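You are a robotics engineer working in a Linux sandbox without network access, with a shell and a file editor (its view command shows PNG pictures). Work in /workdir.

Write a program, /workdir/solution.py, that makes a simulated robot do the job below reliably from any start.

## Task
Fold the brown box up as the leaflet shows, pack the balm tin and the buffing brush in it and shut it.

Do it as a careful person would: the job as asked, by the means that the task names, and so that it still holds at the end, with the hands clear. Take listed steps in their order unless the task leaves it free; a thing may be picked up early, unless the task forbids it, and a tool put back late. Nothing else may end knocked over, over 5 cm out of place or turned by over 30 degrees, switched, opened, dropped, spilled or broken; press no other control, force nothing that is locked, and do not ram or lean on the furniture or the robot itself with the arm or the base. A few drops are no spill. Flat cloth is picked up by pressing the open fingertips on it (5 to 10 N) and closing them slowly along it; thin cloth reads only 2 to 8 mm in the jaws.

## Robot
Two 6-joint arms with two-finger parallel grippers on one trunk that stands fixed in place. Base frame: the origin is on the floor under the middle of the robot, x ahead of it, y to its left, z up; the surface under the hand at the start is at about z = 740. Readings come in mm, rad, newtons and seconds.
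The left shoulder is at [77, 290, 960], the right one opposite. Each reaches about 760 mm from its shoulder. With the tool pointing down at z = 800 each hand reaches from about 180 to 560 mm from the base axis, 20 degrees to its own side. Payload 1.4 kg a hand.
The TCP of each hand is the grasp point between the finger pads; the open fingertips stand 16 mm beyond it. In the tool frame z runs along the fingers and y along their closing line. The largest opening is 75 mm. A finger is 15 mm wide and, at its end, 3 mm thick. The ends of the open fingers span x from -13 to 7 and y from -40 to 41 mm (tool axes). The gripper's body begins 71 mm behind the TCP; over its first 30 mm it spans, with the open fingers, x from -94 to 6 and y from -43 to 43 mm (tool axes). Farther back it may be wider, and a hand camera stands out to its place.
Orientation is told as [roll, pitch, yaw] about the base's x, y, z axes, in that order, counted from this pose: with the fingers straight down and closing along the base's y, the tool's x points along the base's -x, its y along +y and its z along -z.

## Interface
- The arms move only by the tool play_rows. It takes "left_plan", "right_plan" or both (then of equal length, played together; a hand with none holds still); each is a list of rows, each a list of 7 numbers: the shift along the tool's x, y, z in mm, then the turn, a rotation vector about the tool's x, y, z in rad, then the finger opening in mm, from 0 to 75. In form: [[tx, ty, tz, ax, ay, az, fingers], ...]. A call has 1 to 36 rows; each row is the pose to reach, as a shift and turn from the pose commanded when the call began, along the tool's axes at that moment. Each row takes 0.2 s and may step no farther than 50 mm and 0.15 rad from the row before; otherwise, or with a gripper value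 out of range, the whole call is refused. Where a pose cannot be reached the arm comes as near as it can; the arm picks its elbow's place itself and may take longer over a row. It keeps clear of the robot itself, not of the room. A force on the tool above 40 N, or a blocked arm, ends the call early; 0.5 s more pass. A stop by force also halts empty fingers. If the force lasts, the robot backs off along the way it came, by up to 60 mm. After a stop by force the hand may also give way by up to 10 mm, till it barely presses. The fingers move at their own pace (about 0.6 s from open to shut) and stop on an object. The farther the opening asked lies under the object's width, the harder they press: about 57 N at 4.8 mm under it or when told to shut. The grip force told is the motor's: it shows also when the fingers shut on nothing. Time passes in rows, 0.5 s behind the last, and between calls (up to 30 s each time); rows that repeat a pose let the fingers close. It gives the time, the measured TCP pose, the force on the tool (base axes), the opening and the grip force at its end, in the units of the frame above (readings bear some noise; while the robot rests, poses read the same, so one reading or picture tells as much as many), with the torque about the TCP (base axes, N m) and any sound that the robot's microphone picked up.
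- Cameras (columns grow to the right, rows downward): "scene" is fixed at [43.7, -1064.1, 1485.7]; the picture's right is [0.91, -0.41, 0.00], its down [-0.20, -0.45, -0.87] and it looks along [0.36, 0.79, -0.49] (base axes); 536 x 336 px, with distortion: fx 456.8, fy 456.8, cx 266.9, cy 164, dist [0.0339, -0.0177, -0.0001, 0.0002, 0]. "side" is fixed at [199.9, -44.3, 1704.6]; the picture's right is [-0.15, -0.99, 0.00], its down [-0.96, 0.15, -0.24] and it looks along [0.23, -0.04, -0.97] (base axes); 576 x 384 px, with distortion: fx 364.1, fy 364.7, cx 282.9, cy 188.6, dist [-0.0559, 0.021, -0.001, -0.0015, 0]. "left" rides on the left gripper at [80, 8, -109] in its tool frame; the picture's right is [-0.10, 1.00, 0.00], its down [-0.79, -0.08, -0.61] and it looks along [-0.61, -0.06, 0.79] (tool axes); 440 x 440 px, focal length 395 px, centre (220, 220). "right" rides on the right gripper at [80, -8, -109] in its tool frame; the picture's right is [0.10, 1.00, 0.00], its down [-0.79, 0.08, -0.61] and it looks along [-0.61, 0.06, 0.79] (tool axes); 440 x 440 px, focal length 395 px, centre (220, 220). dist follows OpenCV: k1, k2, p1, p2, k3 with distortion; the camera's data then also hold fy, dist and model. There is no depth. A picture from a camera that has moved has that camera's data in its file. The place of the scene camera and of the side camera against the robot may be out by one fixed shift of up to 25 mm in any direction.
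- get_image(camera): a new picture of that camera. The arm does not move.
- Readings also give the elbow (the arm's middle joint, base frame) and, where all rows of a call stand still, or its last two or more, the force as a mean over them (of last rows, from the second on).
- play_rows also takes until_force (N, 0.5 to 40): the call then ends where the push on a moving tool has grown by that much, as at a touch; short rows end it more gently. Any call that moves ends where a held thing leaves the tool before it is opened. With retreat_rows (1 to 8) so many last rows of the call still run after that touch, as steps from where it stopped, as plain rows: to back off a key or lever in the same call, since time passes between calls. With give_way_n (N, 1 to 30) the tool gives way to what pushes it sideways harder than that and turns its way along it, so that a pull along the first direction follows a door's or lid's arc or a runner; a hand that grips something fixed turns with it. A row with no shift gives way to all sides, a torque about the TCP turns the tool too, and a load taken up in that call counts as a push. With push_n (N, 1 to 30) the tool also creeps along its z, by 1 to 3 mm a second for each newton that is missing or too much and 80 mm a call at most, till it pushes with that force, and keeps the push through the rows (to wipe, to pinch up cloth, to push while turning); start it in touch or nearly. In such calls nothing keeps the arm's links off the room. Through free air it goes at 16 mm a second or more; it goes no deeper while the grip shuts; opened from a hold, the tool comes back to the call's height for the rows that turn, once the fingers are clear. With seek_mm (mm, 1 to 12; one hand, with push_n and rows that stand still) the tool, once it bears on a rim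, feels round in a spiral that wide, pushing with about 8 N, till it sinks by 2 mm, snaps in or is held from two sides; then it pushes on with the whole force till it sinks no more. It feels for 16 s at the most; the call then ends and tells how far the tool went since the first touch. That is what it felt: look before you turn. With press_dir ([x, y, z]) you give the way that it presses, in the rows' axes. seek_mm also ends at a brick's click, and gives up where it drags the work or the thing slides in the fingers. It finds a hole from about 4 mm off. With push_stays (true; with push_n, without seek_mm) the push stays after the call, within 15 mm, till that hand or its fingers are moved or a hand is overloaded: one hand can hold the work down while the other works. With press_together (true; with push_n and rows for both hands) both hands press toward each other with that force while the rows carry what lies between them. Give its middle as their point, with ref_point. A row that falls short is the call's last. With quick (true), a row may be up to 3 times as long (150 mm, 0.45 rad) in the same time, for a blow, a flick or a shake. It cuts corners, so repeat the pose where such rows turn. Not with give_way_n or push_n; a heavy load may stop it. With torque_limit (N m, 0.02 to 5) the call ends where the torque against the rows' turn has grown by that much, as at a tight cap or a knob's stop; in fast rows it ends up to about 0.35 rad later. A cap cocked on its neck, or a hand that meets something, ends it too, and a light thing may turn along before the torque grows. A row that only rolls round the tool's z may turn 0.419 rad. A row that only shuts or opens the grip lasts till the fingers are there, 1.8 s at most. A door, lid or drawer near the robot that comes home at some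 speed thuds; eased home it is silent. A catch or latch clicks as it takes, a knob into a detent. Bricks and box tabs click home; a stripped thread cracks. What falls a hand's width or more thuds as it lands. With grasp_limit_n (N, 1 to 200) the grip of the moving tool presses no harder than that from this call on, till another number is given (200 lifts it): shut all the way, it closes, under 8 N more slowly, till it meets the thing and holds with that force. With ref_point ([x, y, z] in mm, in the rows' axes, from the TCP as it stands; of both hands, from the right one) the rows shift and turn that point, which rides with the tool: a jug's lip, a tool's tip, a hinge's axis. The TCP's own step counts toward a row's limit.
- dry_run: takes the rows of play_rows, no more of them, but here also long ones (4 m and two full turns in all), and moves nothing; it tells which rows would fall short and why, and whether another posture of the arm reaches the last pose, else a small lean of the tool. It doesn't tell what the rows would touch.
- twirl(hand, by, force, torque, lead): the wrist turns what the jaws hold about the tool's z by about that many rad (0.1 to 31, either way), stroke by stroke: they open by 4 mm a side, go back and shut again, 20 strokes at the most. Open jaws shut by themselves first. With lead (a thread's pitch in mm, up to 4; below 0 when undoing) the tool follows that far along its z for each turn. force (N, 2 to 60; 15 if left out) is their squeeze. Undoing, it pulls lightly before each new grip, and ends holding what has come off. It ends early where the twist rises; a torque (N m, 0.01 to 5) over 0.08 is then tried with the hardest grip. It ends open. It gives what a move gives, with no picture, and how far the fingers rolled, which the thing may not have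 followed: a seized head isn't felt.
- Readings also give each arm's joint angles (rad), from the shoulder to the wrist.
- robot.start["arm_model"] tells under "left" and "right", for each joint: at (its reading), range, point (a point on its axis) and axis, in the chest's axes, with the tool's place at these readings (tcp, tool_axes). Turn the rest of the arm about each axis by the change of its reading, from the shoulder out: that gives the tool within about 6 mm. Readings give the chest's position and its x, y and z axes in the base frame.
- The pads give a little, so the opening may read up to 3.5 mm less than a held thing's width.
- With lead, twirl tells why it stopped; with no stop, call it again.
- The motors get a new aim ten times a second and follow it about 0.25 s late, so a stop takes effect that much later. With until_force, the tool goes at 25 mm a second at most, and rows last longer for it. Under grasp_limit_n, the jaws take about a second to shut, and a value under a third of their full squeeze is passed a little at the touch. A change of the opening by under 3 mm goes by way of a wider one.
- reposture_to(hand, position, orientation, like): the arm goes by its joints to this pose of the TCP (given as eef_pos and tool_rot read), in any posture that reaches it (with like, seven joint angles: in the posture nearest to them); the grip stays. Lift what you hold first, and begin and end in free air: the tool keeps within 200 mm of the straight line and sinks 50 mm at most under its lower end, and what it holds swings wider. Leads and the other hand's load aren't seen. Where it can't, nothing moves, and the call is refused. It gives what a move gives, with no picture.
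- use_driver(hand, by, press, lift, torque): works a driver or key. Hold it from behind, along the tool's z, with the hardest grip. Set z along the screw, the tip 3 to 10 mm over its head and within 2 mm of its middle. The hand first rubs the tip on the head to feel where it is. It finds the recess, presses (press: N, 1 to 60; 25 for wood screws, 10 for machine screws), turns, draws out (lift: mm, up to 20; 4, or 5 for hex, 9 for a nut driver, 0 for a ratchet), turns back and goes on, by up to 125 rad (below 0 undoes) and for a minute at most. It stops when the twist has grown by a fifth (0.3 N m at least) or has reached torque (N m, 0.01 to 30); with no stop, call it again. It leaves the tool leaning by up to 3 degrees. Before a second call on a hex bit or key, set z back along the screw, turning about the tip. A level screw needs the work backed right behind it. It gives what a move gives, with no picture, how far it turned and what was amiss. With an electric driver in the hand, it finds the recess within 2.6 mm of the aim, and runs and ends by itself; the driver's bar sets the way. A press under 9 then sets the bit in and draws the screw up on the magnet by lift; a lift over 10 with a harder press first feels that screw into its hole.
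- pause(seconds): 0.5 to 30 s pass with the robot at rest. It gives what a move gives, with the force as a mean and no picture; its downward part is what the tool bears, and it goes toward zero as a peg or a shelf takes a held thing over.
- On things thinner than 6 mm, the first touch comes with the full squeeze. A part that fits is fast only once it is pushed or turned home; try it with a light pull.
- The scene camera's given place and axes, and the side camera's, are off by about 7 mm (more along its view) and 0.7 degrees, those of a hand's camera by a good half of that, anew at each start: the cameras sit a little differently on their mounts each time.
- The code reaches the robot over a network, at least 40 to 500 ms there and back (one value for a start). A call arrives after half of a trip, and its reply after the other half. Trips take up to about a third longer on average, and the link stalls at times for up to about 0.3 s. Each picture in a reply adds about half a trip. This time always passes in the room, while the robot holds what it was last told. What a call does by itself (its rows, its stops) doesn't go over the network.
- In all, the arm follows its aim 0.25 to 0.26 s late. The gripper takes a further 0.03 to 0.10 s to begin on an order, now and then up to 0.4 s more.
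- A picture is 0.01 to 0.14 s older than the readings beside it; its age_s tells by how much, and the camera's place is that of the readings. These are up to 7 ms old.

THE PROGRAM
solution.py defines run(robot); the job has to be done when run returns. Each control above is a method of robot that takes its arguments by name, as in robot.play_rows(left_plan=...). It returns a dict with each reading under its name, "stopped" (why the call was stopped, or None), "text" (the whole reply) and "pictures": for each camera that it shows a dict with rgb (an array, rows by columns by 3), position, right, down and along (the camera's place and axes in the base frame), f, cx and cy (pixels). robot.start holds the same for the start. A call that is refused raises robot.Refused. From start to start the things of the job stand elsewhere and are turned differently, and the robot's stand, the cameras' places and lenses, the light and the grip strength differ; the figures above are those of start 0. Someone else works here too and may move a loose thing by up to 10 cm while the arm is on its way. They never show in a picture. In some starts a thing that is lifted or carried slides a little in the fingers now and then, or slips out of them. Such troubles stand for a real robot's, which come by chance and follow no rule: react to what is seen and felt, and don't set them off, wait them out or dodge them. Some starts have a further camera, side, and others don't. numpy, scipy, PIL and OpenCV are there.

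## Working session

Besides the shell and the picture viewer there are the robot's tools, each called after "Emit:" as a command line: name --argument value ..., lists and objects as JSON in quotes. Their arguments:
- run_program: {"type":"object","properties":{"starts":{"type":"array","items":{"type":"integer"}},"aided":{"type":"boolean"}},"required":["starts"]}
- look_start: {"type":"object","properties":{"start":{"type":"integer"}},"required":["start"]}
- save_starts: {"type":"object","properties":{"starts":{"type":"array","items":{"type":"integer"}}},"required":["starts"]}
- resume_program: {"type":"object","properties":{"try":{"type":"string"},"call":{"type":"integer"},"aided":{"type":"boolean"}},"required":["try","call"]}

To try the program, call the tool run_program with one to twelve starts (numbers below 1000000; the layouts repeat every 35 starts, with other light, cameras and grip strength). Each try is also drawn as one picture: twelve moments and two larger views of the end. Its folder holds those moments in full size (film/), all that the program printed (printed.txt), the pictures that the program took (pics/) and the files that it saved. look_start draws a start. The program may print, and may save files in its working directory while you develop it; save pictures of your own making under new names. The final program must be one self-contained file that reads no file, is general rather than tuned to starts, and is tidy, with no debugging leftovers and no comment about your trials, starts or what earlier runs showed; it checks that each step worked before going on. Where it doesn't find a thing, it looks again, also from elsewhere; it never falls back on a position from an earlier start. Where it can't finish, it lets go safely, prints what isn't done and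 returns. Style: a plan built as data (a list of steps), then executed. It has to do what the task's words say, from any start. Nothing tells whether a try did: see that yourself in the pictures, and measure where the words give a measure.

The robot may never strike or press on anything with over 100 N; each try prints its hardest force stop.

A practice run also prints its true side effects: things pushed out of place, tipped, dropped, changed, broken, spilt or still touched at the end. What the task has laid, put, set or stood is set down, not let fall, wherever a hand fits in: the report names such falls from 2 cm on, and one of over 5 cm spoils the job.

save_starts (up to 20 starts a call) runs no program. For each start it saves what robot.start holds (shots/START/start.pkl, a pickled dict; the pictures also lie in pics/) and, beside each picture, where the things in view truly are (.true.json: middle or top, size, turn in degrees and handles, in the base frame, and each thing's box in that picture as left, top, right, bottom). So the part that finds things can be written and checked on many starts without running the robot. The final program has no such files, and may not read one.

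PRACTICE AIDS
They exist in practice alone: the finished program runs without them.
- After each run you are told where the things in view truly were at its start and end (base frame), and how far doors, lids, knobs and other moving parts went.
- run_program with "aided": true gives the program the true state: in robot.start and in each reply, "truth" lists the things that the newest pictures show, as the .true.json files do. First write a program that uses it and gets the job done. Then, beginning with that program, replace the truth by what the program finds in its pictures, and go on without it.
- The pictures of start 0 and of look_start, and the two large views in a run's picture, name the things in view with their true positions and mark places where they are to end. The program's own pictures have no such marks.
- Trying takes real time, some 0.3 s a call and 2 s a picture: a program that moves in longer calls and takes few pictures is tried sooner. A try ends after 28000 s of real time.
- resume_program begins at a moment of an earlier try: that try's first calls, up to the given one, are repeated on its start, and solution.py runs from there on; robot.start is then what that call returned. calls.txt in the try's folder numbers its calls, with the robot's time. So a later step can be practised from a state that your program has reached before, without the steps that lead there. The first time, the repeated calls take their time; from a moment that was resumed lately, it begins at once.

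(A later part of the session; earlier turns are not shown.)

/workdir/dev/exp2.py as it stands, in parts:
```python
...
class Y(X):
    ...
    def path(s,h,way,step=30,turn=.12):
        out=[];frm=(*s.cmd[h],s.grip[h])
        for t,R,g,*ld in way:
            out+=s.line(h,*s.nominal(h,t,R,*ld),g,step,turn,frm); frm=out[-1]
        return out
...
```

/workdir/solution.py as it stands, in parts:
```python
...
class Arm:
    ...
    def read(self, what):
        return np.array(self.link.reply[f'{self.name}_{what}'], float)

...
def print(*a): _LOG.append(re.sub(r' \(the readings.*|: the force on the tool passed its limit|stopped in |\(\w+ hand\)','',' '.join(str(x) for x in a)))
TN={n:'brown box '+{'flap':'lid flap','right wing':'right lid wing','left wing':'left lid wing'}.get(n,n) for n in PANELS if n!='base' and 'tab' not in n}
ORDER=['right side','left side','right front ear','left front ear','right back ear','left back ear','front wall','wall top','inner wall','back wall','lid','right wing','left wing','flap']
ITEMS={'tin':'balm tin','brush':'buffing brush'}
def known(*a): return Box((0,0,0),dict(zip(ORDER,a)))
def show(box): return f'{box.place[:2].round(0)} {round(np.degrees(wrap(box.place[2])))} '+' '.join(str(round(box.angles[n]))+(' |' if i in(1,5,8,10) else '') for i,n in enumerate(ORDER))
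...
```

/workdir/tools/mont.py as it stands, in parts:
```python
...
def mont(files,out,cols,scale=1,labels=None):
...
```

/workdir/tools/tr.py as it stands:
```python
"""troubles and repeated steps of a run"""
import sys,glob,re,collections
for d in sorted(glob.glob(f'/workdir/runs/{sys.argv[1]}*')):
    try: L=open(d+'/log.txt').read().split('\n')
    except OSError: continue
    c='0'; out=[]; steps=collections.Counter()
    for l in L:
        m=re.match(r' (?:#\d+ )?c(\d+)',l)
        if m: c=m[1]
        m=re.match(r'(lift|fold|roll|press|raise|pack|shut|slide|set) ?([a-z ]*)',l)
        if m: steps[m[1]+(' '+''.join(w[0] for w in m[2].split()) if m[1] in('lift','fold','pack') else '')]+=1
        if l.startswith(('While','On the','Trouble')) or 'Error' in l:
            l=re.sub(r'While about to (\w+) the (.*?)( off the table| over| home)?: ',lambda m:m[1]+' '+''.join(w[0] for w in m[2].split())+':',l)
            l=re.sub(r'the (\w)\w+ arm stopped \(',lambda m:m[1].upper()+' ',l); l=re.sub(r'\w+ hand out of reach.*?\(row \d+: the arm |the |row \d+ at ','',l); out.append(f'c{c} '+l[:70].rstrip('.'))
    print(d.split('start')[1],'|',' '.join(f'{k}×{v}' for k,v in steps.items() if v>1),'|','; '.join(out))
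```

Emit:
run_program --starts '[140,141,142,143,144,145,146,147,148,149,150,151]' --aided true

```text
start 140: the program ran to its end; ended at 1555 s after 606 calls; force stops 0; side effects: none; picture: runs/092_start140/film.png
truly, at the start (base frame, mm): brown box middle [440.0, -101.0, 741.0], turned -148.0 degrees; balm tin middle [366.0, 123.0, 752.0], turned 37.0 degrees; brown box inside top [441.0, -103.0, 743.0], turned -148.0 degrees; buffing brush middle [637.0, 54.0, 754.0], turned 19.0 degrees; brown box right side middle [344.0, -161.0, 741.0], turned to 0.0 degrees (shut 90.0, open 0.0); brown box right front ear middle [294.0, -81.0, 741.0], turned to -0.0 degrees (shut 90.0, open 0.0); brown box right back ear middle [394.0, -240.0, 741.0], turned to 0.0 degrees (shut 90.0, open 0.0); brown box front wall middle [391.0, -22.0, 741.0], turned to -0.0 degrees (shut 90.0, open 0.0); brown box wall top middle [377.0, -1.0, 741.0], turned to -0.0 degrees (shut 90.0, open 0.0); brown box inner wall middle [364.0, 19.0, 741.0], turned to 0.0 degrees (shut 90.0, open 0.0); brown box back wall middle [490.0, -180.0, 741.0], turned to -0.0 degrees (shut 90.0, open 0.0); brown box right lid wing middle [450.0, -312.0, 741.0], turned to 0.0 degrees (shut 90.0, open 0.0); brown box left front ear middle [485.0, 39.0, 741.0], turned to -0.0 degrees (shut 90.0, open 0.0); brown box lid middle [536.0, -255.0, 741.0], turned to 0.0 degrees (shut 90.0, open 0.0); brown box left side middle [536.0, -41.0, 741.0], turned to 0.0 degrees (shut 90.0, open 0.0); brown box left back ear middle [585.0, -120.0, 741.0], turned to 0.0 degrees (shut 90.0, open 0.0)
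truly, at the end (base frame, mm): brown box middle [410.0, 102.0, 741.0], turned -176.0 degrees; balm tin middle [442.0, 125.0, 755.0], turned -78.0 degrees; brown box inside top [410.0, 100.0, 743.0], turned -176.0 degrees; buffing brush middle [367.0, 99.0, 757.0], turned -87.0 degrees; buckle tab middle [380.0, -666.0, 755.0], turned -90.0 degrees; strap rest middle [380.0, -668.0, 746.0], turned -90.0 degrees
truly, parts that move: brown box right side turns from 90 (shut) to 0 (open) degrees: 0 at the start, 0 to 147.5 on the way, 89.6 at the end; brown box right front ear turns from 90 (shut) to 0 (open) degrees: -0 at the start, -27 to 147.5 on the way, 89.5 at the end; brown box right back ear turns from 90 (shut) to 0 (open) degrees: 0 at the start, -27.5 to 158.7 on the way, 89.4 at the end; brown box front wall turns from 90 (shut) to 0 (open) degrees: -0 at the start, -0.6 to 91 on the way, 89.3 at the end; brown box wall top turns from 90 (shut) to 0 (open) degrees: -0 at the start, -0 to 97.3 on the way, 92 at the end; brown box inner wall turns from 90 (shut) to 0 (open) degrees: 0 at the start, 0 to 109.9 on the way, 87 at the end; brown box back wall turns from 90 (shut) to 0 (open) degrees: -0 at the start, -0.5 to 90.7 on the way, 88.1 at the end; brown box right lid wing turns from 90 (shut) to 0 (open) degrees: 0 at the start, 0 to 155 on the way, 91.3 at the end

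start 141: the program ran to its end; ended at 1682 s after 735 calls; force stops 1, the hardest at 40 N; side effects: none; picture: runs/092_start141/film.png
truly, at the start (base frame, mm): brown box middle [412.0, -324.0, 741.0], turned -2.0 degrees; balm tin middle [268.0, -36.0, 752.0], turned -130.0 degrees; brown box inside top [412.0, -322.0, 743.0], turned -2.0 degrees; buffing brush middle [490.0, 17.0, 754.0], turned -149.0 degrees; brown box left front ear middle [296.0, -416.0, 741.0], turned to -0.0 degrees (shut 90.0, open 0.0); brown box front wall middle [409.0, -417.0, 741.0], turned to -0.0 degrees (shut 90.0, open 0.0); brown box wall top middle [408.0, -442.0, 741.0], turned to -0.0 degrees (shut 90.0, open 0.0); brown box inner wall middle [407.0, -467.0, 741.0], turned to 0.0 degrees (shut 90.0, open 0.0); brown box left side middle [299.0, -320.0, 741.0], turned to 0.0 degrees (shut 90.0, open 0.0); brown box right front ear middle [521.0, -423.0, 741.0], turned to -0.0 degrees (shut 90.0, open 0.0); brown box left back ear middle [302.0, -228.0, 741.0], turned to 0.0 degrees (shut 90.0, open 0.0); brown box back wall middle [415.0, -231.0, 741.0], turned to -0.0 degrees (shut 90.0, open 0.0); brown box right side middle [525.0, -328.0, 741.0], turned to 0.0 degrees (shut 90.0, open 0.0); brown box right back ear middle [528.0, -236.0, 741.0], turned to 0.0 degrees (shut 90.0, open 0.0); brown box left lid wing middle [315.0, -137.0, 741.0], turned to 0.0 degrees (shut 90.0, open 0.0); brown box lid middle [418.0, -143.0, 741.0], turned to 0.0 degrees (shut 90.0, open 0.0)
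truly, at the end (base frame, mm): brown box middle [361.0, -12.0, 741.0], turned -173.0 degrees; balm tin middle [322.0, 4.0, 755.0], turned 148.0 degrees; brown box inside top [361.0, -14.0, 743.0], turned -173.0 degrees; buffing brush middle [371.0, -49.0, 757.0], turned 7.0 degrees; buckle tab middle [280.0, -766.0, 755.0], turned -90.0 degrees; strap rest middle [280.0, -768.0, 746.0], turned -90.0 degrees
truly, parts that move: brown box left front ear turns from 90 (shut) to 0 (open) degrees: -0 at the start, -27.5 to 146.6 on the way, 89.5 at the end; brown box front wall turns from 90 (shut) to 0 (open) degrees: -0 at the start, -0.9 to 91.2 on the way, 89.3 at the end; brown box wall top turns from 90 (shut) to 0 (open) degrees: -0 at the start, -0.1 to 88.9 on the way, 84.9 at the end; brown box inner wall turns from 90 (shut) to 0 (open) degrees: 0 at the start, -0.3 to 110.4 on the way, 94.1 at the end; brown box left side turns from 90 (shut) to 0 (open) degrees: 0 at the start, 0 to 147.6 on the way, 89.7 at the end; brown box right front ear turns from 90 (shut) to 0 (open) degrees: -0 at the start, -26.3 to 140.7 on the way, 89.5 at the end; brown box left back ear turns from 90 (shut) to 0 (open) degrees: 0 at the start, -27.8 to 159.1 on the way, 89.3 at the end; brown box back wall turns from 90 (shut) to 0 (open) degrees: -0 at the start, -1.2 to 90.7 on the way, 87.2 at the end

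start 142: the program ran to its end; ended at 1388 s after 627 calls; force stops 0; side effects: none; picture: runs/092_start142/film.png
truly, at the start (base frame, mm): brown box middle [524.0, -291.0, 741.0], turned 158.0 degrees; balm tin middle [473.0, -17.0, 752.0], turned -130.0 degrees; brown box inside top [523.0, -293.0, 743.0], turned 158.0 degrees; buffing brush middle [595.0, -9.0, 754.0], turned -140.0 degrees; brown box right back ear middle [385.0, -336.0, 741.0], turned to 0.0 degrees (shut 90.0, open 0.0); brown box right side middle [418.0, -249.0, 741.0], turned to 0.0 degrees (shut 90.0, open 0.0); brown box right front ear middle [454.0, -161.0, 741.0], turned to -0.0 degrees (shut 90.0, open 0.0); brown box right lid wing middle [360.0, -424.0, 741.0], turned to 0.0 degrees (shut 90.0, open 0.0); brown box back wall middle [489.0, -378.0, 741.0], turned to -0.0 degrees (shut 90.0, open 0.0); brown box lid middle [457.0, -460.0, 741.0], turned to 0.0 degrees (shut 90.0, open 0.0); brown box front wall middle [558.0, -204.0, 741.0], turned to -0.0 degrees (shut 90.0, open 0.0); brown box wall top middle [567.0, -181.0, 741.0], turned to -0.0 degrees (shut 90.0, open 0.0); brown box inner wall middle [576.0, -158.0, 741.0], turned to 0.0 degrees (shut 90.0, open 0.0); brown box lid flap middle [426.0, -537.0, 741.0], turned to 0.0 degrees (shut 90.0, open 0.0); brown box left back ear middle [595.0, -419.0, 741.0], turned to 0.0 degrees (shut 90.0, open 0.0); brown box left side middle [629.0, -333.0, 741.0], turned to 0.0 degrees (shut 90.0, open 0.0)
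truly, at the end (base frame, mm): brown box middle [397.0, -141.0, 741.0], turned -11.0 degrees; balm tin middle [366.0, -157.0, 755.0], turned 10.0 degrees; brown box inside top [397.0, -140.0, 743.0], turned -11.0 degrees; buffing brush middle [441.0, -153.0, 757.0], turned -101.0 degrees
truly, parts that move: brown box right back ear turns from 90 (shut) to 0 (open) degrees: 0 at the start, -26.1 to 149.6 on the way, 89.4 at the end; brown box right side turns from 90 (shut) to 0 (open) degrees: 0 at the start, 0 to 147 on the way, 89.7 at the end; brown box right front ear turns from 90 (shut) to 0 (open) degrees: -0 at the start, -25.6 to 146.8 on the way, 89.5 at the end; brown box right lid wing turns from 90 (shut) to 0 (open) degrees: 0 at the start, 0 to 150.6 on the way, 88.5 at the end; brown box back wall turns from 90 (shut) to 0 (open) degrees: -0 at the start, -2.6 to 90.7 on the way, 87.2 at the end; brown box lid turns from 90 (shut) to 0 (open) degrees: 0 at the start, -3.2 to 95.7 on the way, 95.6 at the end; brown box front wall turns from 90 (shut) to 0 (open) degrees: -0 at the start, -0.4 to 91.3 on the way, 89.3 at the end; brown box wall top turns from 90 (shut) to 0 (open) degrees: -0 at the start, -0 to 97.5 on the way, 85.9 at the end

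start 143: the program ran to its end; ended at 1479 s after 650 calls; force stops 1, the hardest at 40 N; side effects: none; picture: runs/092_start143/film.png
truly, at the start (base frame, mm): brown box middle [431.0, -93.0, 741.0], turned 144.0 degrees; balm tin middle [441.0, 124.0, 752.0], turned -102.0 degrees; brown box inside top [430.0, -94.0, 743.0], turned 144.0 degrees; buffing brush middle [564.0, 168.0, 754.0], turned -71.0 degrees; brown box back wall middle [375.0, -168.0, 741.0], turned to -0.0 degrees (shut 90.0, open 0.0); brown box lid middle [323.0, -239.0, 741.0], turned to -0.0 degrees (shut 90.0, open 0.0); brown box right back ear middle [285.0, -100.0, 741.0], turned to 0.0 degrees (shut 90.0, open 0.0); brown box right lid wing middle [238.0, -180.0, 741.0], turned to 0.0 degrees (shut 90.0, open 0.0); brown box left back ear middle [467.0, -234.0, 741.0], turned to 0.0 degrees (shut 90.0, open 0.0); brown box left lid wing middle [405.0, -302.0, 741.0], turned to 0.0 degrees (shut 90.0, open 0.0); brown box lid flap middle [274.0, -306.0, 741.0], turned to 0.0 degrees (shut 90.0, open 0.0); brown box right side middle [339.0, -26.0, 741.0], turned to 0.0 degrees (shut 90.0, open 0.0); brown box left side middle [522.0, -160.0, 741.0], turned to 0.0 degrees (shut 90.0, open 0.0); brown box front wall middle [486.0, -18.0, 741.0], turned to -0.0 degrees (shut 90.0, open 0.0); brown box wall top middle [501.0, 3.0, 741.0], turned to -0.0 degrees (shut 90.0, open 0.0); brown box right front ear middle [396.0, 51.0, 741.0], turned to -0.0 degrees (shut 90.0, open 0.0)
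truly, at the end (base frame, mm): brown box middle [401.0, 86.0, 741.0], turned -170.0 degrees; balm tin middle [431.0, 112.0, 755.0], turned 179.0 degrees; brown box inside top [401.0, 85.0, 743.0], turned -170.0 degrees; buffing brush middle [359.0, 74.0, 757.0], turned -80.0 degrees; buckle tab middle [330.0, -616.0, 755.0], turned -90.0 degrees; strap rest middle [330.0, -618.0, 746.0], turned -90.0 degrees
truly, parts that move: brown box back wall turns from 90 (shut) to 0 (open) degrees: -0 at the start, -1.1 to 90.6 on the way, 87.3 at the end; brown box lid turns from 90 (shut) to 0 (open) degrees: -0 at the start, -1.2 to 95.5 on the way, 95.5 at the end; brown box right back ear turns from 90 (shut) to 0 (open) degrees: 0 at the start, -27.8 to 156.1 on the way, 89.7 at the end; brown box right lid wing turns from 90 (shut) to 0 (open) degrees: 0 at the start, 0 to 152.5 on the way, 89.6 at the end; brown box left back ear turns from 90 (shut) to 0 (open) degrees: 0 at the start, -27.8 to 130.4 on the way, 89.3 at the end; brown box left lid wing turns from 90 (shut) to 0 (open) degrees: 0 at the start, 0 to 151.5 on the way, 89.2 at the end; brown box lid flap turns from 90 (shut) to 0 (open) degrees: 0 at the start, 0 to 112.6 on the way, 84.1 at the end; brown box right side turns from 90 (shut) to 0 (open) degrees: 0 at the start, 0 to 148 on the way, 89.7 at the end

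start 144: the program ran to its end; ended at 1456 s after 650 calls; force stops 1, the hardest at 40 N; side effects: none; picture: runs/092_start144/film.png
truly, at the start (base frame, mm): brown box middle [402.0, -195.0, 741.0], turned 145.0 degrees; balm tin middle [452.0, 48.0, 752.0], turned -75.0 degrees; brown box inside top [401.0, -197.0, 743.0], turned 145.0 degrees; buffing brush middle [592.0, -42.0, 754.0], turned 151.0 degrees; brown box back wall middle [348.0, -272.0, 741.0], turned to -0.0 degrees (shut 90.0, open 0.0); brown box right back ear middle [256.0, -206.0, 741.0], turned to 0.0 degrees (shut 90.0, open 0.0); brown box right side middle [309.0, -130.0, 741.0], turned to 0.0 degrees (shut 90.0, open 0.0); brown box lid middle [298.0, -344.0, 741.0], turned to -0.0 degrees (shut 90.0, open 0.0); brown box right lid wing middle [212.0, -287.0, 741.0], turned to 0.0 degrees (shut 90.0, open 0.0); brown box left back ear middle [441.0, -336.0, 741.0], turned to 0.0 degrees (shut 90.0, open 0.0); brown box front wall middle [455.0, -119.0, 741.0], turned to -0.0 degrees (shut 90.0, open 0.0); brown box left side middle [494.0, -260.0, 741.0], turned to 0.0 degrees (shut 90.0, open 0.0); brown box right front ear middle [364.0, -52.0, 741.0], turned to -0.0 degrees (shut 90.0, open 0.0); brown box left lid wing middle [381.0, -405.0, 741.0], turned to 0.0 degrees (shut 90.0, open 0.0); brown box wall top middle [470.0, -99.0, 741.0], turned to -0.0 degrees (shut 90.0, open 0.0); brown box lid flap middle [250.0, -412.0, 741.0], turned to 0.0 degrees (shut 90.0, open 0.0)
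truly, at the end (base frame, mm): brown box middle [331.0, -165.0, 741.0], turned -18.0 degrees; balm tin middle [360.0, -196.0, 755.0], turned 27.0 degrees; brown box inside top [332.0, -163.0, 743.0], turned -18.0 degrees; buffing brush middle [296.0, -151.0, 757.0], turned -91.0 degrees
truly, parts that move: brown box back wall turns from 90 (shut) to 0 (open) degrees: -0 at the start, -1.2 to 90.7 on the way, 87.3 at the end; brown box right back ear turns from 90 (shut) to 0 (open) degrees: 0 at the start, -27.9 to 158.2 on the way, 89.3 at the end; brown box right side turns from 90 (shut) to 0 (open) degrees: 0 at the start, 0 to 148.1 on the way, 89.7 at the end; brown box lid turns from 90 (shut) to 0 (open) degrees: -0 at the start, -2 to 95.7 on the way, 95.6 at the end; brown box right lid wing turns from 90 (shut) to 0 (open) degrees: 0 at the start, 0 to 152.9 on the way, 89.4 at the end; brown box left back ear turns from 90 (shut) to 0 (open) degrees: 0 at the start, -26.6 to 151.3 on the way, 89.4 at the end; brown box front wall turns from 90 (shut) to 0 (open) degrees: -0 at the start, -0.5 to 90.9 on the way, 89.4 at the end; brown box left side turns from 90 (shut) to 0 (open) degrees: 0 at the start, 0 to 147.2 on the way, 90.2 at the end

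start 145: the program ran to its end; ended at 1475 s after 654 calls; force stops 0; side effects: none; picture: runs/092_start145/film.png
truly, at the start (base frame, mm): brown box middle [420.0, -127.0, 741.0], turned -150.0 degrees; balm tin middle [437.0, 128.0, 752.0], turned 175.0 degrees; brown box inside top [421.0, -129.0, 743.0], turned -150.0 degrees; buffing brush middle [557.0, 97.0, 754.0], turned -133.0 degrees; brown box right side middle [323.0, -185.0, 741.0], turned to 0.0 degrees (shut 90.0, open 0.0); brown box right back ear middle [370.0, -264.0, 741.0], turned to 0.0 degrees (shut 90.0, open 0.0); brown box right front ear middle [275.0, -102.0, 741.0], turned to -0.0 degrees (shut 90.0, open 0.0); brown box back wall middle [468.0, -208.0, 741.0], turned to -0.0 degrees (shut 90.0, open 0.0); brown box front wall middle [373.0, -47.0, 741.0], turned to -0.0 degrees (shut 90.0, open 0.0); brown box right lid wing middle [425.0, -338.0, 741.0], turned to 0.0 degrees (shut 90.0, open 0.0); brown box wall top middle [360.0, -25.0, 741.0], turned to -0.0 degrees (shut 90.0, open 0.0); brown box lid middle [512.0, -283.0, 741.0], turned to 0.0 degrees (shut 90.0, open 0.0); brown box inner wall middle [348.0, -4.0, 741.0], turned to 0.0 degrees (shut 90.0, open 0.0); brown box left side middle [518.0, -70.0, 741.0], turned to 0.0 degrees (shut 90.0, open 0.0); brown box left back ear middle [565.0, -150.0, 741.0], turned to 0.0 degrees (shut 90.0, open 0.0); brown box left front ear middle [469.0, 12.0, 741.0], turned to -0.0 degrees (shut 90.0, open 0.0)
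truly, at the end (base frame, mm): brown box middle [367.0, 29.0, 741.0], turned 175.0 degrees; balm tin middle [331.0, 26.0, 755.0], turned 109.0 degrees; brown box inside top [367.0, 27.0, 743.0], turned 175.0 degrees; buffing brush middle [408.0, 21.0, 757.0], turned 83.0 degrees; buckle tab middle [330.0, -666.0, 755.0], turned -90.0 degrees; strap rest middle [330.0, -668.0, 746.0], turned -90.0 degrees
truly, parts that move: brown box right side turns from 90 (shut) to 0 (open) degrees: 0 at the start, 0 to 147 on the way, 89.7 at the end; brown box right back ear turns from 90 (shut) to 0 (open) degrees: 0 at the start, -26.1 to 147.5 on the way, 89.3 at the end; brown box right front ear turns from 90 (shut) to 0 (open) degrees: -0 at the start, -25.6 to 139.8 on the way, 89.6 at the end; brown box back wall turns from 90 (shut) to 0 (open) degrees: -0 at the start, -2.1 to 90.8 on the way, 87.3 at the end; brown box front wall turns from 90 (shut) to 0 (open) degrees: -0 at the start, -0.4 to 91.9 on the way, 89.5 at the end; brown box right lid wing turns from 90 (shut) to 0 (open) degrees: 0 at the start, 0 to 155.5 on the way, 91.9 at the end; brown box wall top turns from 90 (shut) to 0 (open) degrees: -0 at the start, -0 to 80.5 on the way, 78.5 at the end; brown box lid turns from 90 (shut) to 0 (open) degrees: 0 at the start, -0.7 to 95.6 on the way, 95.6 at the end

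start 146: the program ran to its end; ended at 1911 s after 728 calls; force stops 0; side effects: none; picture: runs/092_start146/film.png
truly, at the start (base frame, mm): brown box middle [479.0, -288.0, 741.0], turned -173.0 degrees; balm tin middle [361.0, -30.0, 752.0], turned 99.0 degrees; brown box inside top [479.0, -290.0, 743.0], turned -173.0 degrees; buffing brush middle [479.0, -36.0, 754.0], turned 34.0 degrees; brown box right back ear middle [378.0, -394.0, 741.0], turned to 0.0 degrees (shut 90.0, open 0.0); brown box right side middle [366.0, -302.0, 741.0], turned to 0.0 degrees (shut 90.0, open 0.0); brown box right lid wing middle [399.0, -483.0, 741.0], turned to 0.0 degrees (shut 90.0, open 0.0); brown box back wall middle [490.0, -381.0, 741.0], turned to -0.0 degrees (shut 90.0, open 0.0); brown box lid middle [501.0, -468.0, 741.0], turned to 0.0 degrees (shut 90.0, open 0.0); brown box right front ear middle [355.0, -207.0, 741.0], turned to -0.0 degrees (shut 90.0, open 0.0); brown box front wall middle [467.0, -196.0, 741.0], turned to -0.0 degrees (shut 90.0, open 0.0); brown box lid flap middle [511.0, -551.0, 741.0], turned to 0.0 degrees (shut 90.0, open 0.0); brown box wall top middle [464.0, -171.0, 741.0], turned to -0.0 degrees (shut 90.0, open 0.0); brown box left back ear middle [602.0, -366.0, 741.0], turned to 0.0 degrees (shut 90.0, open 0.0); brown box left lid wing middle [604.0, -458.0, 741.0], turned to 0.0 degrees (shut 90.0, open 0.0); brown box inner wall middle [461.0, -147.0, 741.0], turned to 0.0 degrees (shut 90.0, open 0.0)
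truly, at the end (base frame, mm): brown box middle [402.0, -119.0, 741.0], turned -12.0 degrees; balm tin middle [361.0, -130.0, 755.0], turned -100.0 degrees; brown box inside top [402.0, -117.0, 743.0], turned -12.0 degrees; buffing brush middle [440.0, -129.0, 757.0], turned 78.0 degrees
truly, parts that move: brown box right back ear turns from 90 (shut) to 0 (open) degrees: 0 at the start, -25.6 to 143.4 on the way, 89.3 at the end; brown box right side turns from 90 (shut) to 0 (open) degrees: 0 at the start, 0 to 146.8 on the way, 89.7 at the end; brown box right lid wing turns from 90 (shut) to 0 (open) degrees: 0 at the start, 0 to 152.3 on the way, 89.6 at the end; brown box back wall turns from 90 (shut) to 0 (open) degrees: -0 at the start, -4 to 90.7 on the way, 87.2 at the end; brown box lid turns from 90 (shut) to 0 (open) degrees: 0 at the start, -0.9 to 95.7 on the way, 95.6 at the end; brown box right front ear turns from 90 (shut) to 0 (open) degrees: -0 at the start, -25.2 to 143.6 on the way, 89.5 at the end; brown box front wall turns from 90 (shut) to 0 (open) degrees: -0 at the start, -0.3 to 90.9 on the way, 89.3 at the end; brown box lid flap turns from 90 (shut) to 0 (open) degrees: 0 at the start, 0 to 112.6 on the way, 83.9 at the end

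start 147: the program ran to its end; ended at 1571 s after 630 calls; force stops 0; side effects: none; picture: runs/092_start147/film.png
truly, at the start (base frame, mm): brown box middle [473.0, -292.0, 741.0], turned 154.0 degrees; balm tin middle [518.0, 70.0, 752.0], turned 100.0 degrees; brown box inside top [472.0, -293.0, 743.0], turned 154.0 degrees; buffing brush middle [557.0, -80.0, 754.0], turned 136.0 degrees; brown box right back ear middle [331.0, -326.0, 741.0], turned to 0.0 degrees (shut 90.0, open 0.0); brown box right lid wing middle [300.0, -412.0, 741.0], turned to 0.0 degrees (shut 90.0, open 0.0); brown box back wall middle [432.0, -376.0, 741.0], turned to -0.0 degrees (shut 90.0, open 0.0); brown box right side middle [371.0, -242.0, 741.0], turned to 0.0 degrees (shut 90.0, open 0.0); brown box lid middle [394.0, -455.0, 741.0], turned to 0.0 degrees (shut 90.0, open 0.0); brown box lid flap middle [357.0, -530.0, 741.0], turned to 0.0 degrees (shut 90.0, open 0.0); brown box right front ear middle [413.0, -157.0, 741.0], turned to -0.0 degrees (shut 90.0, open 0.0); brown box left back ear middle [534.0, -424.0, 741.0], turned to 0.0 degrees (shut 90.0, open 0.0); brown box left lid wing middle [485.0, -502.0, 741.0], turned to 0.0 degrees (shut 90.0, open 0.0); brown box front wall middle [514.0, -208.0, 741.0], turned to -0.0 degrees (shut 90.0, open 0.0); brown box left side middle [575.0, -341.0, 741.0], turned to 0.0 degrees (shut 90.0, open 0.0); brown box wall top middle [524.0, -185.0, 741.0], turned to -0.0 degrees (shut 90.0, open 0.0)
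truly, at the end (base frame, mm): brown box middle [410.0, -142.0, 741.0], turned -8.0 degrees; balm tin middle [442.0, -165.0, 755.0], turned 152.0 degrees; brown box inside top [410.0, -141.0, 743.0], turned -8.0 degrees; buffing brush middle [426.0, -105.0, 757.0], turned -5.0 degrees; buckle tab middle [380.0, -716.0, 755.0], turned -90.0 degrees; strap rest middle [380.0, -718.0, 746.0], turned -90.0 degrees
truly, parts that move: brown box right back ear turns from 90 (shut) to 0 (open) degrees: 0 at the start, -25.3 to 151.2 on the way, 89.3 at the end; brown box right lid wing turns from 90 (shut) to 0 (open) degrees: 0 at the start, 0 to 155.6 on the way, 92.1 at the end; brown box back wall turns from 90 (shut) to 0 (open) degrees: -0 at the start, -2.5 to 90.7 on the way, 87.3 at the end; brown box right side turns from 90 (shut) to 0 (open) degrees: 0 at the start, 0 to 146.7 on the way, 89.7 at the end; brown box lid turns from 90 (shut) to 0 (open) degrees: 0 at the start, -3 to 95.7 on the way, 95.6 at the end; brown box lid flap turns from 90 (shut) to 0 (open) degrees: 0 at the start, 0 to 116.8 on the way, 84 at the end; brown box right front ear turns from 90 (shut) to 0 (open) degrees: -0 at the start, -24.8 to 143.4 on the way, 89.5 at the end; brown box left back ear turns from 90 (shut) to 0 (open) degrees: 0 at the start, -24.9 to 158.3 on the way, 89.4 at the end

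start 148: the program ran to its end; ended at 1492 s after 661 calls; force stops 0; side effects: none; picture: runs/092_start148/film.png
truly, at the start (base frame, mm): brown box middle [398.0, -85.0, 741.0], turned 145.0 degrees; balm tin middle [328.0, 111.0, 752.0], turned -15.0 degrees; brown box inside top [397.0, -86.0, 743.0], turned 145.0 degrees; buffing brush middle [579.0, 92.0, 754.0], turned 16.0 degrees; brown box right front ear middle [359.0, 58.0, 741.0], turned to -0.0 degrees (shut 90.0, open 0.0); brown box back wall middle [345.0, -161.0, 741.0], turned to -0.0 degrees (shut 90.0, open 0.0); brown box right back ear middle [252.0, -97.0, 741.0], turned to 0.0 degrees (shut 90.0, open 0.0); brown box lid middle [295.0, -234.0, 741.0], turned to -0.0 degrees (shut 90.0, open 0.0); brown box right lid wing middle [208.0, -177.0, 741.0], turned to 0.0 degrees (shut 90.0, open 0.0); brown box right side middle [305.0, -20.0, 741.0], turned to 0.0 degrees (shut 90.0, open 0.0); brown box inner wall middle [479.0, 32.0, 741.0], turned to 0.0 degrees (shut 90.0, open 0.0); brown box wall top middle [465.0, 12.0, 741.0], turned to -0.0 degrees (shut 90.0, open 0.0); brown box left back ear middle [438.0, -225.0, 741.0], turned to 0.0 degrees (shut 90.0, open 0.0); brown box front wall middle [451.0, -8.0, 741.0], turned to -0.0 degrees (shut 90.0, open 0.0); brown box left lid wing middle [378.0, -295.0, 741.0], turned to 0.0 degrees (shut 90.0, open 0.0); brown box lid flap middle [247.0, -302.0, 741.0], turned to 0.0 degrees (shut 90.0, open 0.0)
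truly, at the end (base frame, mm): brown box middle [386.0, 50.0, 741.0], turned -177.0 degrees; balm tin middle [346.0, 59.0, 755.0], turned -137.0 degrees; brown box inside top [386.0, 48.0, 743.0], turned -177.0 degrees; buffing brush middle [433.0, 48.0, 757.0], turned -88.0 degrees; buckle tab middle [330.0, -666.0, 755.0], turned -90.0 degrees; strap rest middle [330.0, -668.0, 746.0], turned -90.0 degrees
truly, parts that move: brown box right front ear turns from 90 (shut) to 0 (open) degrees: -0 at the start, -26.3 to 147.2 on the way, 89.5 at the end; brown box back wall turns from 90 (shut) to 0 (open) degrees: -0 at the start, -3.6 to 90.7 on the way, 87.2 at the end; brown box right back ear turns from 90 (shut) to 0 (open) degrees: 0 at the start, -26.8 to 152.1 on the way, 89.3 at the end; brown box lid turns from 90 (shut) to 0 (open) degrees: -0 at the start, -1 to 95.7 on the way, 95.6 at the end; brown box right lid wing turns from 90 (shut) to 0 (open) degrees: 0 at the start, 0 to 151.8 on the way, 89.5 at the end; brown box right side turns from 90 (shut) to 0 (open) degrees: 0 at the start, 0 to 147.2 on the way, 89.7 at the end; brown box inner wall turns from 90 (shut) to 0 (open) degrees: 0 at the start, 0 to 110.3 on the way, 90.3 at the end; brown box wall top turns from 90 (shut) to 0 (open) degrees: -0 at the start, -0 to 98.1 on the way, 88.7 at the end

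start 149: the program ran to its end; ended at 1989 s after 739 calls; force stops 0; side effects: none; picture: runs/092_start149/film.png
truly, at the start (base frame, mm): brown box middle [475.0, -56.0, 741.0], turned 161.0 degrees; balm tin middle [467.0, 187.0, 752.0], turned -96.0 degrees; brown box inside top [475.0, -58.0, 743.0], turned 161.0 degrees; buffing brush middle [631.0, 160.0, 754.0], turned -67.0 degrees; buckle tab middle [430.0, -616.0, 755.0], turned -90.0 degrees; strap rest middle [430.0, -618.0, 746.0], turned -90.0 degrees; brown box right front ear middle [399.0, 71.0, 741.0], turned to -0.0 degrees (shut 90.0, open 0.0); brown box lid flap middle [389.0, -306.0, 741.0], turned to 0.0 degrees (shut 90.0, open 0.0); brown box inner wall middle [522.0, 79.0, 741.0], turned to 0.0 degrees (shut 90.0, open 0.0); brown box right side middle [368.0, -19.0, 741.0], turned to 0.0 degrees (shut 90.0, open 0.0); brown box wall top middle [514.0, 56.0, 741.0], turned to -0.0 degrees (shut 90.0, open 0.0); brown box front wall middle [506.0, 32.0, 741.0], turned to -0.0 degrees (shut 90.0, open 0.0); brown box lid middle [416.0, -227.0, 741.0], turned to -0.0 degrees (shut 90.0, open 0.0); brown box left lid wing middle [513.0, -264.0, 741.0], turned to 0.0 degrees (shut 90.0, open 0.0); brown box right back ear middle [338.0, -107.0, 741.0], turned to 0.0 degrees (shut 90.0, open 0.0); washer rest middle [482.0, -785.0, 746.0], turned -90.0 degrees
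truly, at the end (base frame, mm): brown box middle [475.0, 75.0, 741.0], turned 176.0 degrees; balm tin middle [515.0, 94.0, 755.0], turned -10.0 degrees; brown box inside top [475.0, 73.0, 743.0], turned 176.0 degrees; buffing brush middle [430.0, 68.0, 757.0], turned -96.0 degrees; buckle tab middle [430.0, -616.0, 755.0], turned -90.0 degrees
truly, parts that move: brown box right front ear turns from 90 (shut) to 0 (open) degrees: -0 at the start, -25.7 to 146.3 on the way, 89.5 at the end; brown box lid flap turns from 90 (shut) to 0 (open) degrees: 0 at the start, 0 to 114.2 on the way, 84 at the end; brown box inner wall turns from 90 (shut) to 0 (open) degrees: 0 at the start, 0 to 107.9 on the way, 97.6 at the end; brown box right side turns from 90 (shut) to 0 (open) degrees: 0 at the start, 0 to 147 on the way, 89.7 at the end; brown box wall top turns from 90 (shut) to 0 (open) degrees: -0 at the start, -0 to 97.4 on the way, 81.3 at the end; brown box front wall turns from 90 (shut) to 0 (open) degrees: -0 at the start, -1 to 91.2 on the way, 89.4 at the end; brown box lid turns from 90 (shut) to 0 (open) degrees: -0 at the start, -2 to 95.6 on the way, 95.6 at the end; brown box left lid wing turns from 90 (shut) to 0 (open) degrees: 0 at the start, 0 to 150.9 on the way, 89.3 at the end

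start 150: the program ran to its end; ended at 1667 s after 747 calls; force stops 2, the hardest at 40 N; side effects: none; picture: runs/092_start150/film.png
truly, at the start (base frame, mm): brown box middle [506.0, -308.0, 741.0], turned -156.0 degrees; balm tin middle [487.0, -28.0, 752.0], turned 1.0 degrees; brown box inside top [507.0, -310.0, 743.0], turned -156.0 degrees; buffing brush middle [607.0, -11.0, 754.0], turned -39.0 degrees; brown box right front ear middle [364.0, -267.0, 741.0], turned to -0.0 degrees (shut 90.0, open 0.0); brown box right side middle [403.0, -354.0, 741.0], turned to 0.0 degrees (shut 90.0, open 0.0); brown box wall top middle [458.0, -200.0, 741.0], turned to -0.0 degrees (shut 90.0, open 0.0); brown box inner wall middle [448.0, -178.0, 741.0], turned to 0.0 degrees (shut 90.0, open 0.0); brown box front wall middle [468.0, -223.0, 741.0], turned to -0.0 degrees (shut 90.0, open 0.0); brown box right back ear middle [441.0, -439.0, 741.0], turned to 0.0 degrees (shut 90.0, open 0.0); brown box back wall middle [544.0, -394.0, 741.0], turned to -0.0 degrees (shut 90.0, open 0.0); brown box left front ear middle [571.0, -175.0, 741.0], turned to -0.0 degrees (shut 90.0, open 0.0); brown box right lid wing middle [487.0, -518.0, 741.0], turned to 0.0 degrees (shut 90.0, open 0.0); brown box left side middle [609.0, -262.0, 741.0], turned to 0.0 degrees (shut 90.0, open 0.0); brown box lid middle [580.0, -474.0, 741.0], turned to 0.0 degrees (shut 90.0, open 0.0); brown box left back ear middle [647.0, -347.0, 741.0], turned to 0.0 degrees (shut 90.0, open 0.0)
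truly, at the end (base frame, mm): brown box middle [454.0, -107.0, 741.0], turned -5.0 degrees; balm tin middle [419.0, -117.0, 755.0], turned 84.0 degrees; brown box inside top [454.0, -105.0, 743.0], turned -5.0 degrees; buffing brush middle [500.0, -116.0, 757.0], turned 83.0 degrees
truly, parts that move: brown box right front ear turns from 90 (shut) to 0 (open) degrees: -0 at the start, -24.7 to 142.2 on the way, 89.5 at the end; brown box right side turns from 90 (shut) to 0 (open) degrees: 0 at the start, 0 to 146.7 on the way, 89.7 at the end; brown box wall top turns from 90 (shut) to 0 (open) degrees: -0 at the start, -0.3 to 89 on the way, 86.6 at the end; brown box inner wall turns from 90 (shut) to 0 (open) degrees: 0 at the start, -0.6 to 115.2 on the way, 92.5 at the end; brown box front wall turns from 90 (shut) to 0 (open) degrees: -0 at the start, -2.3 to 91.4 on the way, 89.3 at the end; brown box right back ear turns from 90 (shut) to 0 (open) degrees: 0 at the start, -25.1 to 147.3 on the way, 93.4 at the end; brown box back wall turns from 90 (shut) to 0 (open) degrees: -0 at the start, -1.1 to 90.7 on the way, 87.2 at the end; brown box left front ear turns from 90 (shut) to 0 (open) degrees: -0 at the start, -27.4 to 146.7 on the way, 89.5 at the end

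start 151: the program ran to its end; ended at 1463 s after 631 calls; force stops 0; side effects: none; picture: runs/092_start151/film.png
truly, at the start (base frame, mm): brown box middle [466.0, -161.0, 741.0], turned 176.0 degrees; balm tin middle [588.0, 85.0, 752.0], turned 172.0 degrees; brown box inside top [466.0, -163.0, 743.0], turned 176.0 degrees; buffing brush middle [467.0, 132.0, 754.0], turned -129.0 degrees; brown box right side middle [353.0, -153.0, 741.0], turned to 0.0 degrees (shut 90.0, open 0.0); brown box right back ear middle [347.0, -245.0, 741.0], turned to 0.0 degrees (shut 90.0, open 0.0); brown box right front ear middle [361.0, -58.0, 741.0], turned to -0.0 degrees (shut 90.0, open 0.0); brown box right lid wing middle [350.0, -337.0, 741.0], turned to 0.0 degrees (shut 90.0, open 0.0); brown box back wall middle [459.0, -254.0, 741.0], turned to -0.0 degrees (shut 90.0, open 0.0); brown box front wall middle [473.0, -68.0, 741.0], turned to -0.0 degrees (shut 90.0, open 0.0); brown box wall top middle [475.0, -43.0, 741.0], turned to -0.0 degrees (shut 90.0, open 0.0); brown box inner wall middle [477.0, -19.0, 741.0], turned to 0.0 degrees (shut 90.0, open 0.0); brown box lid middle [453.0, -342.0, 741.0], turned to 0.0 degrees (shut 90.0, open 0.0); brown box left side middle [579.0, -169.0, 741.0], turned to 0.0 degrees (shut 90.0, open 0.0); brown box left back ear middle [572.0, -262.0, 741.0], turned to 0.0 degrees (shut 90.0, open 0.0); brown box lid flap middle [447.0, -425.0, 741.0], turned to 0.0 degrees (shut 90.0, open 0.0)
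truly, at the end (base frame, mm): brown box middle [372.0, 27.0, 741.0], turned 178.0 degrees; balm tin middle [410.0, 47.0, 755.0], turned 142.0 degrees; brown box inside top [372.0, 25.0, 743.0], turned 178.0 degrees; buffing brush middle [373.0, -8.0, 757.0], turned 178.0 degrees; buckle tab middle [330.0, -666.0, 755.0], turned -90.0 degrees; strap rest middle [330.0, -668.0, 746.0], turned -90.0 degrees
truly, parts that move: brown box right side turns from 90 (shut) to 0 (open) degrees: 0 at the start, 0 to 147.5 on the way, 89.7 at the end; brown box right back ear turns from 90 (shut) to 0 (open) degrees: 0 at the start, -27.5 to 136 on the way, 89.3 at the end; brown box right front ear turns from 90 (shut) to 0 (open) degrees: -0 at the start, -27 to 143.9 on the way, 89.5 at the end; brown box right lid wing turns from 90 (shut) to 0 (open) degrees: 0 at the start, 0 to 154.9 on the way, 91.2 at the end; brown box back wall turns from 90 (shut) to 0 (open) degrees: -0 at the start, -3.1 to 90.7 on the way, 87.3 at the end; brown box front wall turns from 90 (shut) to 0 (open) degrees: -0 at the start, -0.4 to 91.3 on the way, 89.3 at the end; brown box wall top turns from 90 (shut) to 0 (open) degrees: -0 at the start, -0 to 98 on the way, 83.9 at the end; brown box inner wall turns from 90 (shut) to 0 (open) degrees: 0 at the start, -0.1 to 109.9 on the way, 95.1 at the end
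```

```bash
cd /workdir && python3 tools/tr.py 092 | cut -c1-330; for d in runs/092_*; do echo $d $(grep '^ #' $d/log.txt | tail -1 | cut -c1-130); done; ls runs/092_start140; cat tools/mont.py | head -20
```

```text
140 | lift rs×2 slide×7 lift iw×2 fold f×2 | 
141 | lift rs×2 lift ls×6 set×2 slide×9 lift iw×2 lift rw×2 | c425 roll fw:R would meet robot's body; short by 20.0 mm and 0.105 rad)); c514 lift rw:L row 1  at 40 N
142 | lift rs×2 slide×6 lift iw×2 lift rw×2 lift lw×2 fold lw×2 | 
143 | lift rs×2 lift ls×2 slide×9 lift iw×4 lift rw×2 | c0 lift rs:R row 21  at 40 N; c197 fold lbe:a place is out of right arm's reach; c200 fold lbe:a place is out of right arm's reach; c203 fold lfe:a place is out of right arm's reach; c296 lift iw:finger missed edge of inner wall
144 | lift ls×2 lift rs×3 slide×8 lift lw×2 fold rw×2 | c357 lift lw:R row 1  at 40 N
145 | lift rs×3 lift ls×2 slide×8 lift iw×2 lift rw×2 | c120 fold rs:fingers missed right side
146 | set×3 slide×9 lift rs×2 lift ls×2 lift iw×2 lift rw×2 fold f×2 | c73 lift rs:L row 5 : held thing left tool; commanded pose is now measured
147 | lift ls×2 lift rs×2 slide×7 lift iw×3 | 
148 | lift ls×2 lift rs×2 slide×7 lift iw×3 lift lw×2 fold f×2 | 
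149 | lift ls×3 set×2 slide×12 lift rs×3 fold f×2 | 
150 | lift rs×3 lift ls×5 slide×9 lift iw×2 lift rw×2 lift f×2 | c70 lift ls:R row 21  at 40 N; c83 lift ls:R row 14  at 40 N; c442 lift rw:a place is out of right arm's reach; c445 lift rw:a place is out of right arm's reach; c477 lift rw:R can't take that pose from this posture; short by 0.0 mm and 
151 | lift ls×3 lift rs×3 slide×9 | c366 lift rw:a place is out of right arm's reach
runs/092_start140 #58 c605 [410. 107.] -176 87 91 | 87 88 95 97 | 89 85 95 | 87 93 | 91 91 87 ck2 ! rbe+6 wt-7 iw+8
runs/092_start141 #73 c734 [361. -18.] -173 89 91 | 85 88 89 94 | 89 83 95 | 86 92 | 90 91 87 ck2 !d[-4 -1]+0 rfe-5 lbe+5
runs/092_start142 #60 c626 [ 393. -142.] -11 91 88 | 88 88 89 96 | 90 85 95 | 86 94 | 89 91 87 ck2 !d[3 0]-0 lbe+6 brush [-3. 8.]
runs/092_start143 #65 c649 [401. 86.] -170 90 90 | 86 88 93 93 | 89 85 95 | 86 93 | 90 90 87 ck2 ! wt+10 iw-9
runs/092_start144 #64 c649 [ 330. -165.] -18 90 89 | 88 86 94 89 | 90 85 95 | 86 93 | 91 92 87 ck2 ! rbe+5
runs/092_start145 #64 c653 [366. 25.] 175 90 91 | 86 86 94 94 | 89 85 95 | 89 93 | 92 91 87 ck2 ! rbe+5 wt+6 iw-5
runs/092_start146 #69 c727 [ 404. -118.] -12 91 86 | 85 88 84 95 | 89 85 95 | 86 93 | 90 91 87 ck2 ! rfe-5 rbe-5 lbe+6 brush [8. 6.]
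runs/092_start147 #60 c629 [ 409. -147.] -8 90 89 | 86 88 89 96 | 89 84 95 | 86 93 | 92 90 87 ck2 ! lbe+6 brush [-12. -6.]
runs/092_start148 #64 c660 [386. 49.] -177 89 91 | 86 90 89 93 | 89 84 95 | 86 93 | 90 92 87 ck2 ! iw+5 tin [ 4. -5.]
runs/092_start149 #74 c738 [476. 71.] 175 87 91 | 85 87 96 89 | 89 85 95 | 88 94 | 88 90 87 ck2 ! rbe+6
runs/092_start150 #74 c746 [ 452. -115.] -5 90 87 | 85 88 88 94 | 89 85 95 | 87 93 | 89 90 87 ck2 !d[4 1]+0 rfe-5 brush [-4. 1.]
runs/092_start151 #63 c630 [371. 23.] 178 89 92 | 89 93 96 93 | 89 85 95 | 87 94 | 95 91 87 ck2 ! rbe+6
calls.txt
film
film.png
log.txt
pics
printed.txt
solution.py
store.pkl
import sys,cv2,numpy as np
def mont(files,out,cols,scale=1,labels=None):
    ims=[cv2.imread(f) if isinstance(f,str) else f for f in files]
    ims=[cv2.resize(i,None,fx=scale,fy=scale,interpolation=cv2.INTER_CUBIC if scale>1 else cv2.INTER_AREA) for i in ims]
    h=max(i.shape[0] for i in ims);w=max(i.shape[1] for i in ims)
    rows=(len(ims)+cols-1)//cols
    M=np.zeros((rows*h,cols*w,3),np.uint8)
    for k,i in enumerate(ims):
        r,c=divmod(k,cols);M[r*h:r*h+i.shape[0],c*w:c*w+i.shape[1]]=i
        l=labels[k] if labels else (files[k].split('/')[-1] if isinstance(files[k],str) else '')
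        cv2.putText(M,str(l),(c*w+3,r*h+14),0,0.45,(0,255,255),1)
    cv2.imwrite(out,M)
if __name__=='__main__':
    mont(sys.argv[4:],sys.argv[1],int(sys.argv[2]),float(sys.argv[3]))
```

```bash
cd /workdir && ls runs/092_start140/film; python3 - <<'E'
import sys,glob,cv2
sys.path.insert(0,'tools'); from mont import mont
ims=[];labs=[]
for d in sorted(glob.glob('runs/092_*')):
    f=sorted(glob.glob(d+'/pics/*.png'),key=lambda f:int(f.split('/')[-1].split('_')[0]))
    f=[x for x in f if 'scene' not in x][-1]; ims.append(f); labs.append(d[-3:])
mont(ims,'/tmp/o.png',6,.5,labs)
E
for s in 143 150 146 144 141; do echo == $s; grep -n -B2 -A2 "40 N\|held thing" runs/092_start$s/log.txt | cut -c1-220; done
```

```text
00_0s.png
01_112s.png
02_347s.png
03_544s.png
04_782s.png
05_959s.png
06_1081s.png
07_1143s.png
08_1262s.png
09_1366s.png
10_1476s.png
11_1555s.png
== 143
1-survey off [-0.01  0.76 -0.22]  calls 55
2-lift right side R 0.8/0.8
3:While about to lift the right side off the table: the right arm stopped (row 21  at 40 N
4- #1 c71 [430. -92.] 144 17 0 | 0 0 -1 0 | 0 0 0 | 0 0 | 0 0 0   
5-lift left side R 0.9/0.7
== 150
3- #1 c70 [ 485. -328.] -156 1 0 | 0 0 -1 0 | 0 0 0 | 0 0 | 0 0 0   
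4-lift left side R 0.9/0.7
5:While about to lift the left side off the table: the right arm stopped (row 21  at 40 N
6- #3 c83 [ 495. -320.] -156 1 1 | 0 0 0 0 | 0 0 0 | 0 0 | 0 0 0   
7-lift left side R 0.7/0.3
8:While about to lift the left side off the table: the right arm stopped (row 14  at 40 N
9- #5 c98 [ 497. -323.] -157 1 1 | 0 0 0 0 | 0 0 0 | 0 0 | 0 0 0   
10-lift left side R 0.8/0.2
== 146
3- #0 c73 [ 481. -287.] -173 0 0 | 0 0 0 0 | 0 0 0 | 0 0 | 0 0 0   
4-set the tin left [362. -28.] to [650.  30.]
5:While about to lift the right side off the table: the left arm stopped (row 5 : the held thing left the tool; the commanded pose is now the measured one).
6- #1 c86 [ 479. -289.] -173 0 0 | 0 0 0 0 | 0 0 0 | 0 0 | 0 0 0   ! tin None
7-set the tin left [352. -25.] to [650.  30.]
== 144
34-lift left wing R 0.9/0.8
35-   glance #32 d[-1 -2]+0
36:While about to lift the left wing off the table: the right arm stopped (row 1  at 40 N
37- #33 c369 [ 364. -128.] -157 89 91 | 88 86 94 89 | 89 85 95 | 0 0 | 0 1 0 ck2  
38-lift left wing R 1.0/0.7
== 141
63- #50 c514 [ 467. -141.] 40 90 88 | 85 88 89 95 | 89 83 95 | 0 0 | 0 22 0 ck2  !d[ 3 -1]+0
64-lift right wing L 1.0/0.7
65:While about to lift the right wing off the table: the left arm stopped (row 1  at 40 N
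66- #52 c527 [ 469. -140.] 40 90 88 | 85 88 89 95 | 89 83 95 | 0 0 | 0 22 1 ck2  !d[ 4 -1]+0
67-lift right wing L 0.7/0.6
```

View /tmp/o.png

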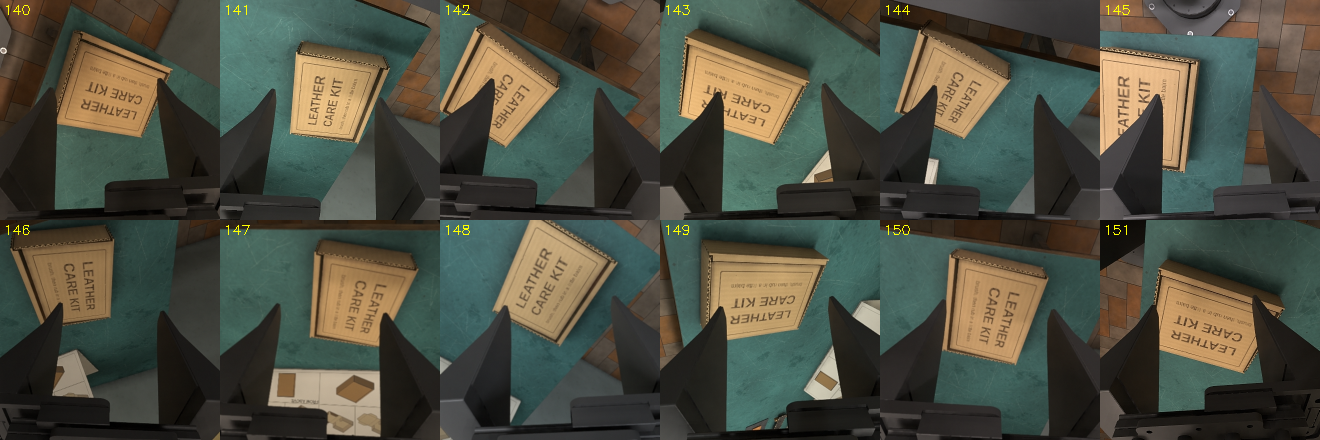

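```bash
cd /workdir && cp -r src old/src_092 && cat src/*.py > solution.py && python3 -c "import solution" && wc solution.py && sed -n 1,40p solution.py && grep -n -i "truth\|open(\|pickle\|debug\|trial\|start [0-9]\|TODO" solution.py; awk 'length>125' solution.py | wc -l; python3 - <<'E'
import ast,re,collections
src=open('/workdir/solution.py').read(); t=ast.parse(src)
names=[n.name for n in ast.walk(t) if isinstance(n,(ast.FunctionDef,ast.ClassDef))]
for n in t.body:
    if isinstance(n,ast.Assign):
        for x in ast.walk(n.targets[0]):
            if isinstance(x,ast.Name): names.append(x.id)
    if isinstance(n,(ast.Import,ast.ImportFrom)): names+=[(a.asname or a.name) for a in n.names]
words=collections.Counter(re.findall(r'\w+',src))
print([n for n in names if words[n]<2])
E
```

```text
  2765  16151 135282 solution.py
import collections
import copy
import functools
import itertools
import re

import cv2
import numpy as np
from scipy import ndimage
from scipy.optimize import least_squares
from scipy.sparse import csr_matrix
from scipy.sparse.csgraph import dijkstra
from scipy.spatial import cKDTree
from scipy.spatial.transform import Rotation

# ---------------------------------------------------------------- geometry


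def vec(*values):
    return np.array(values, float)


EX, EY, UP = np.eye(3)
HAND_DOWN = np.diag([-1., 1., -1.])
TABLE = 740.


def unit(v):
    return v / np.linalg.norm(v, axis=-1, keepdims=True)


def norm(v):
    return np.linalg.norm(v, axis=-1)


def cos_sin(degrees):
    return np.cos(np.radians(degrees)), np.sin(np.radians(degrees))


def turn(rotation_vector):
0
['BACK_EARS']
```

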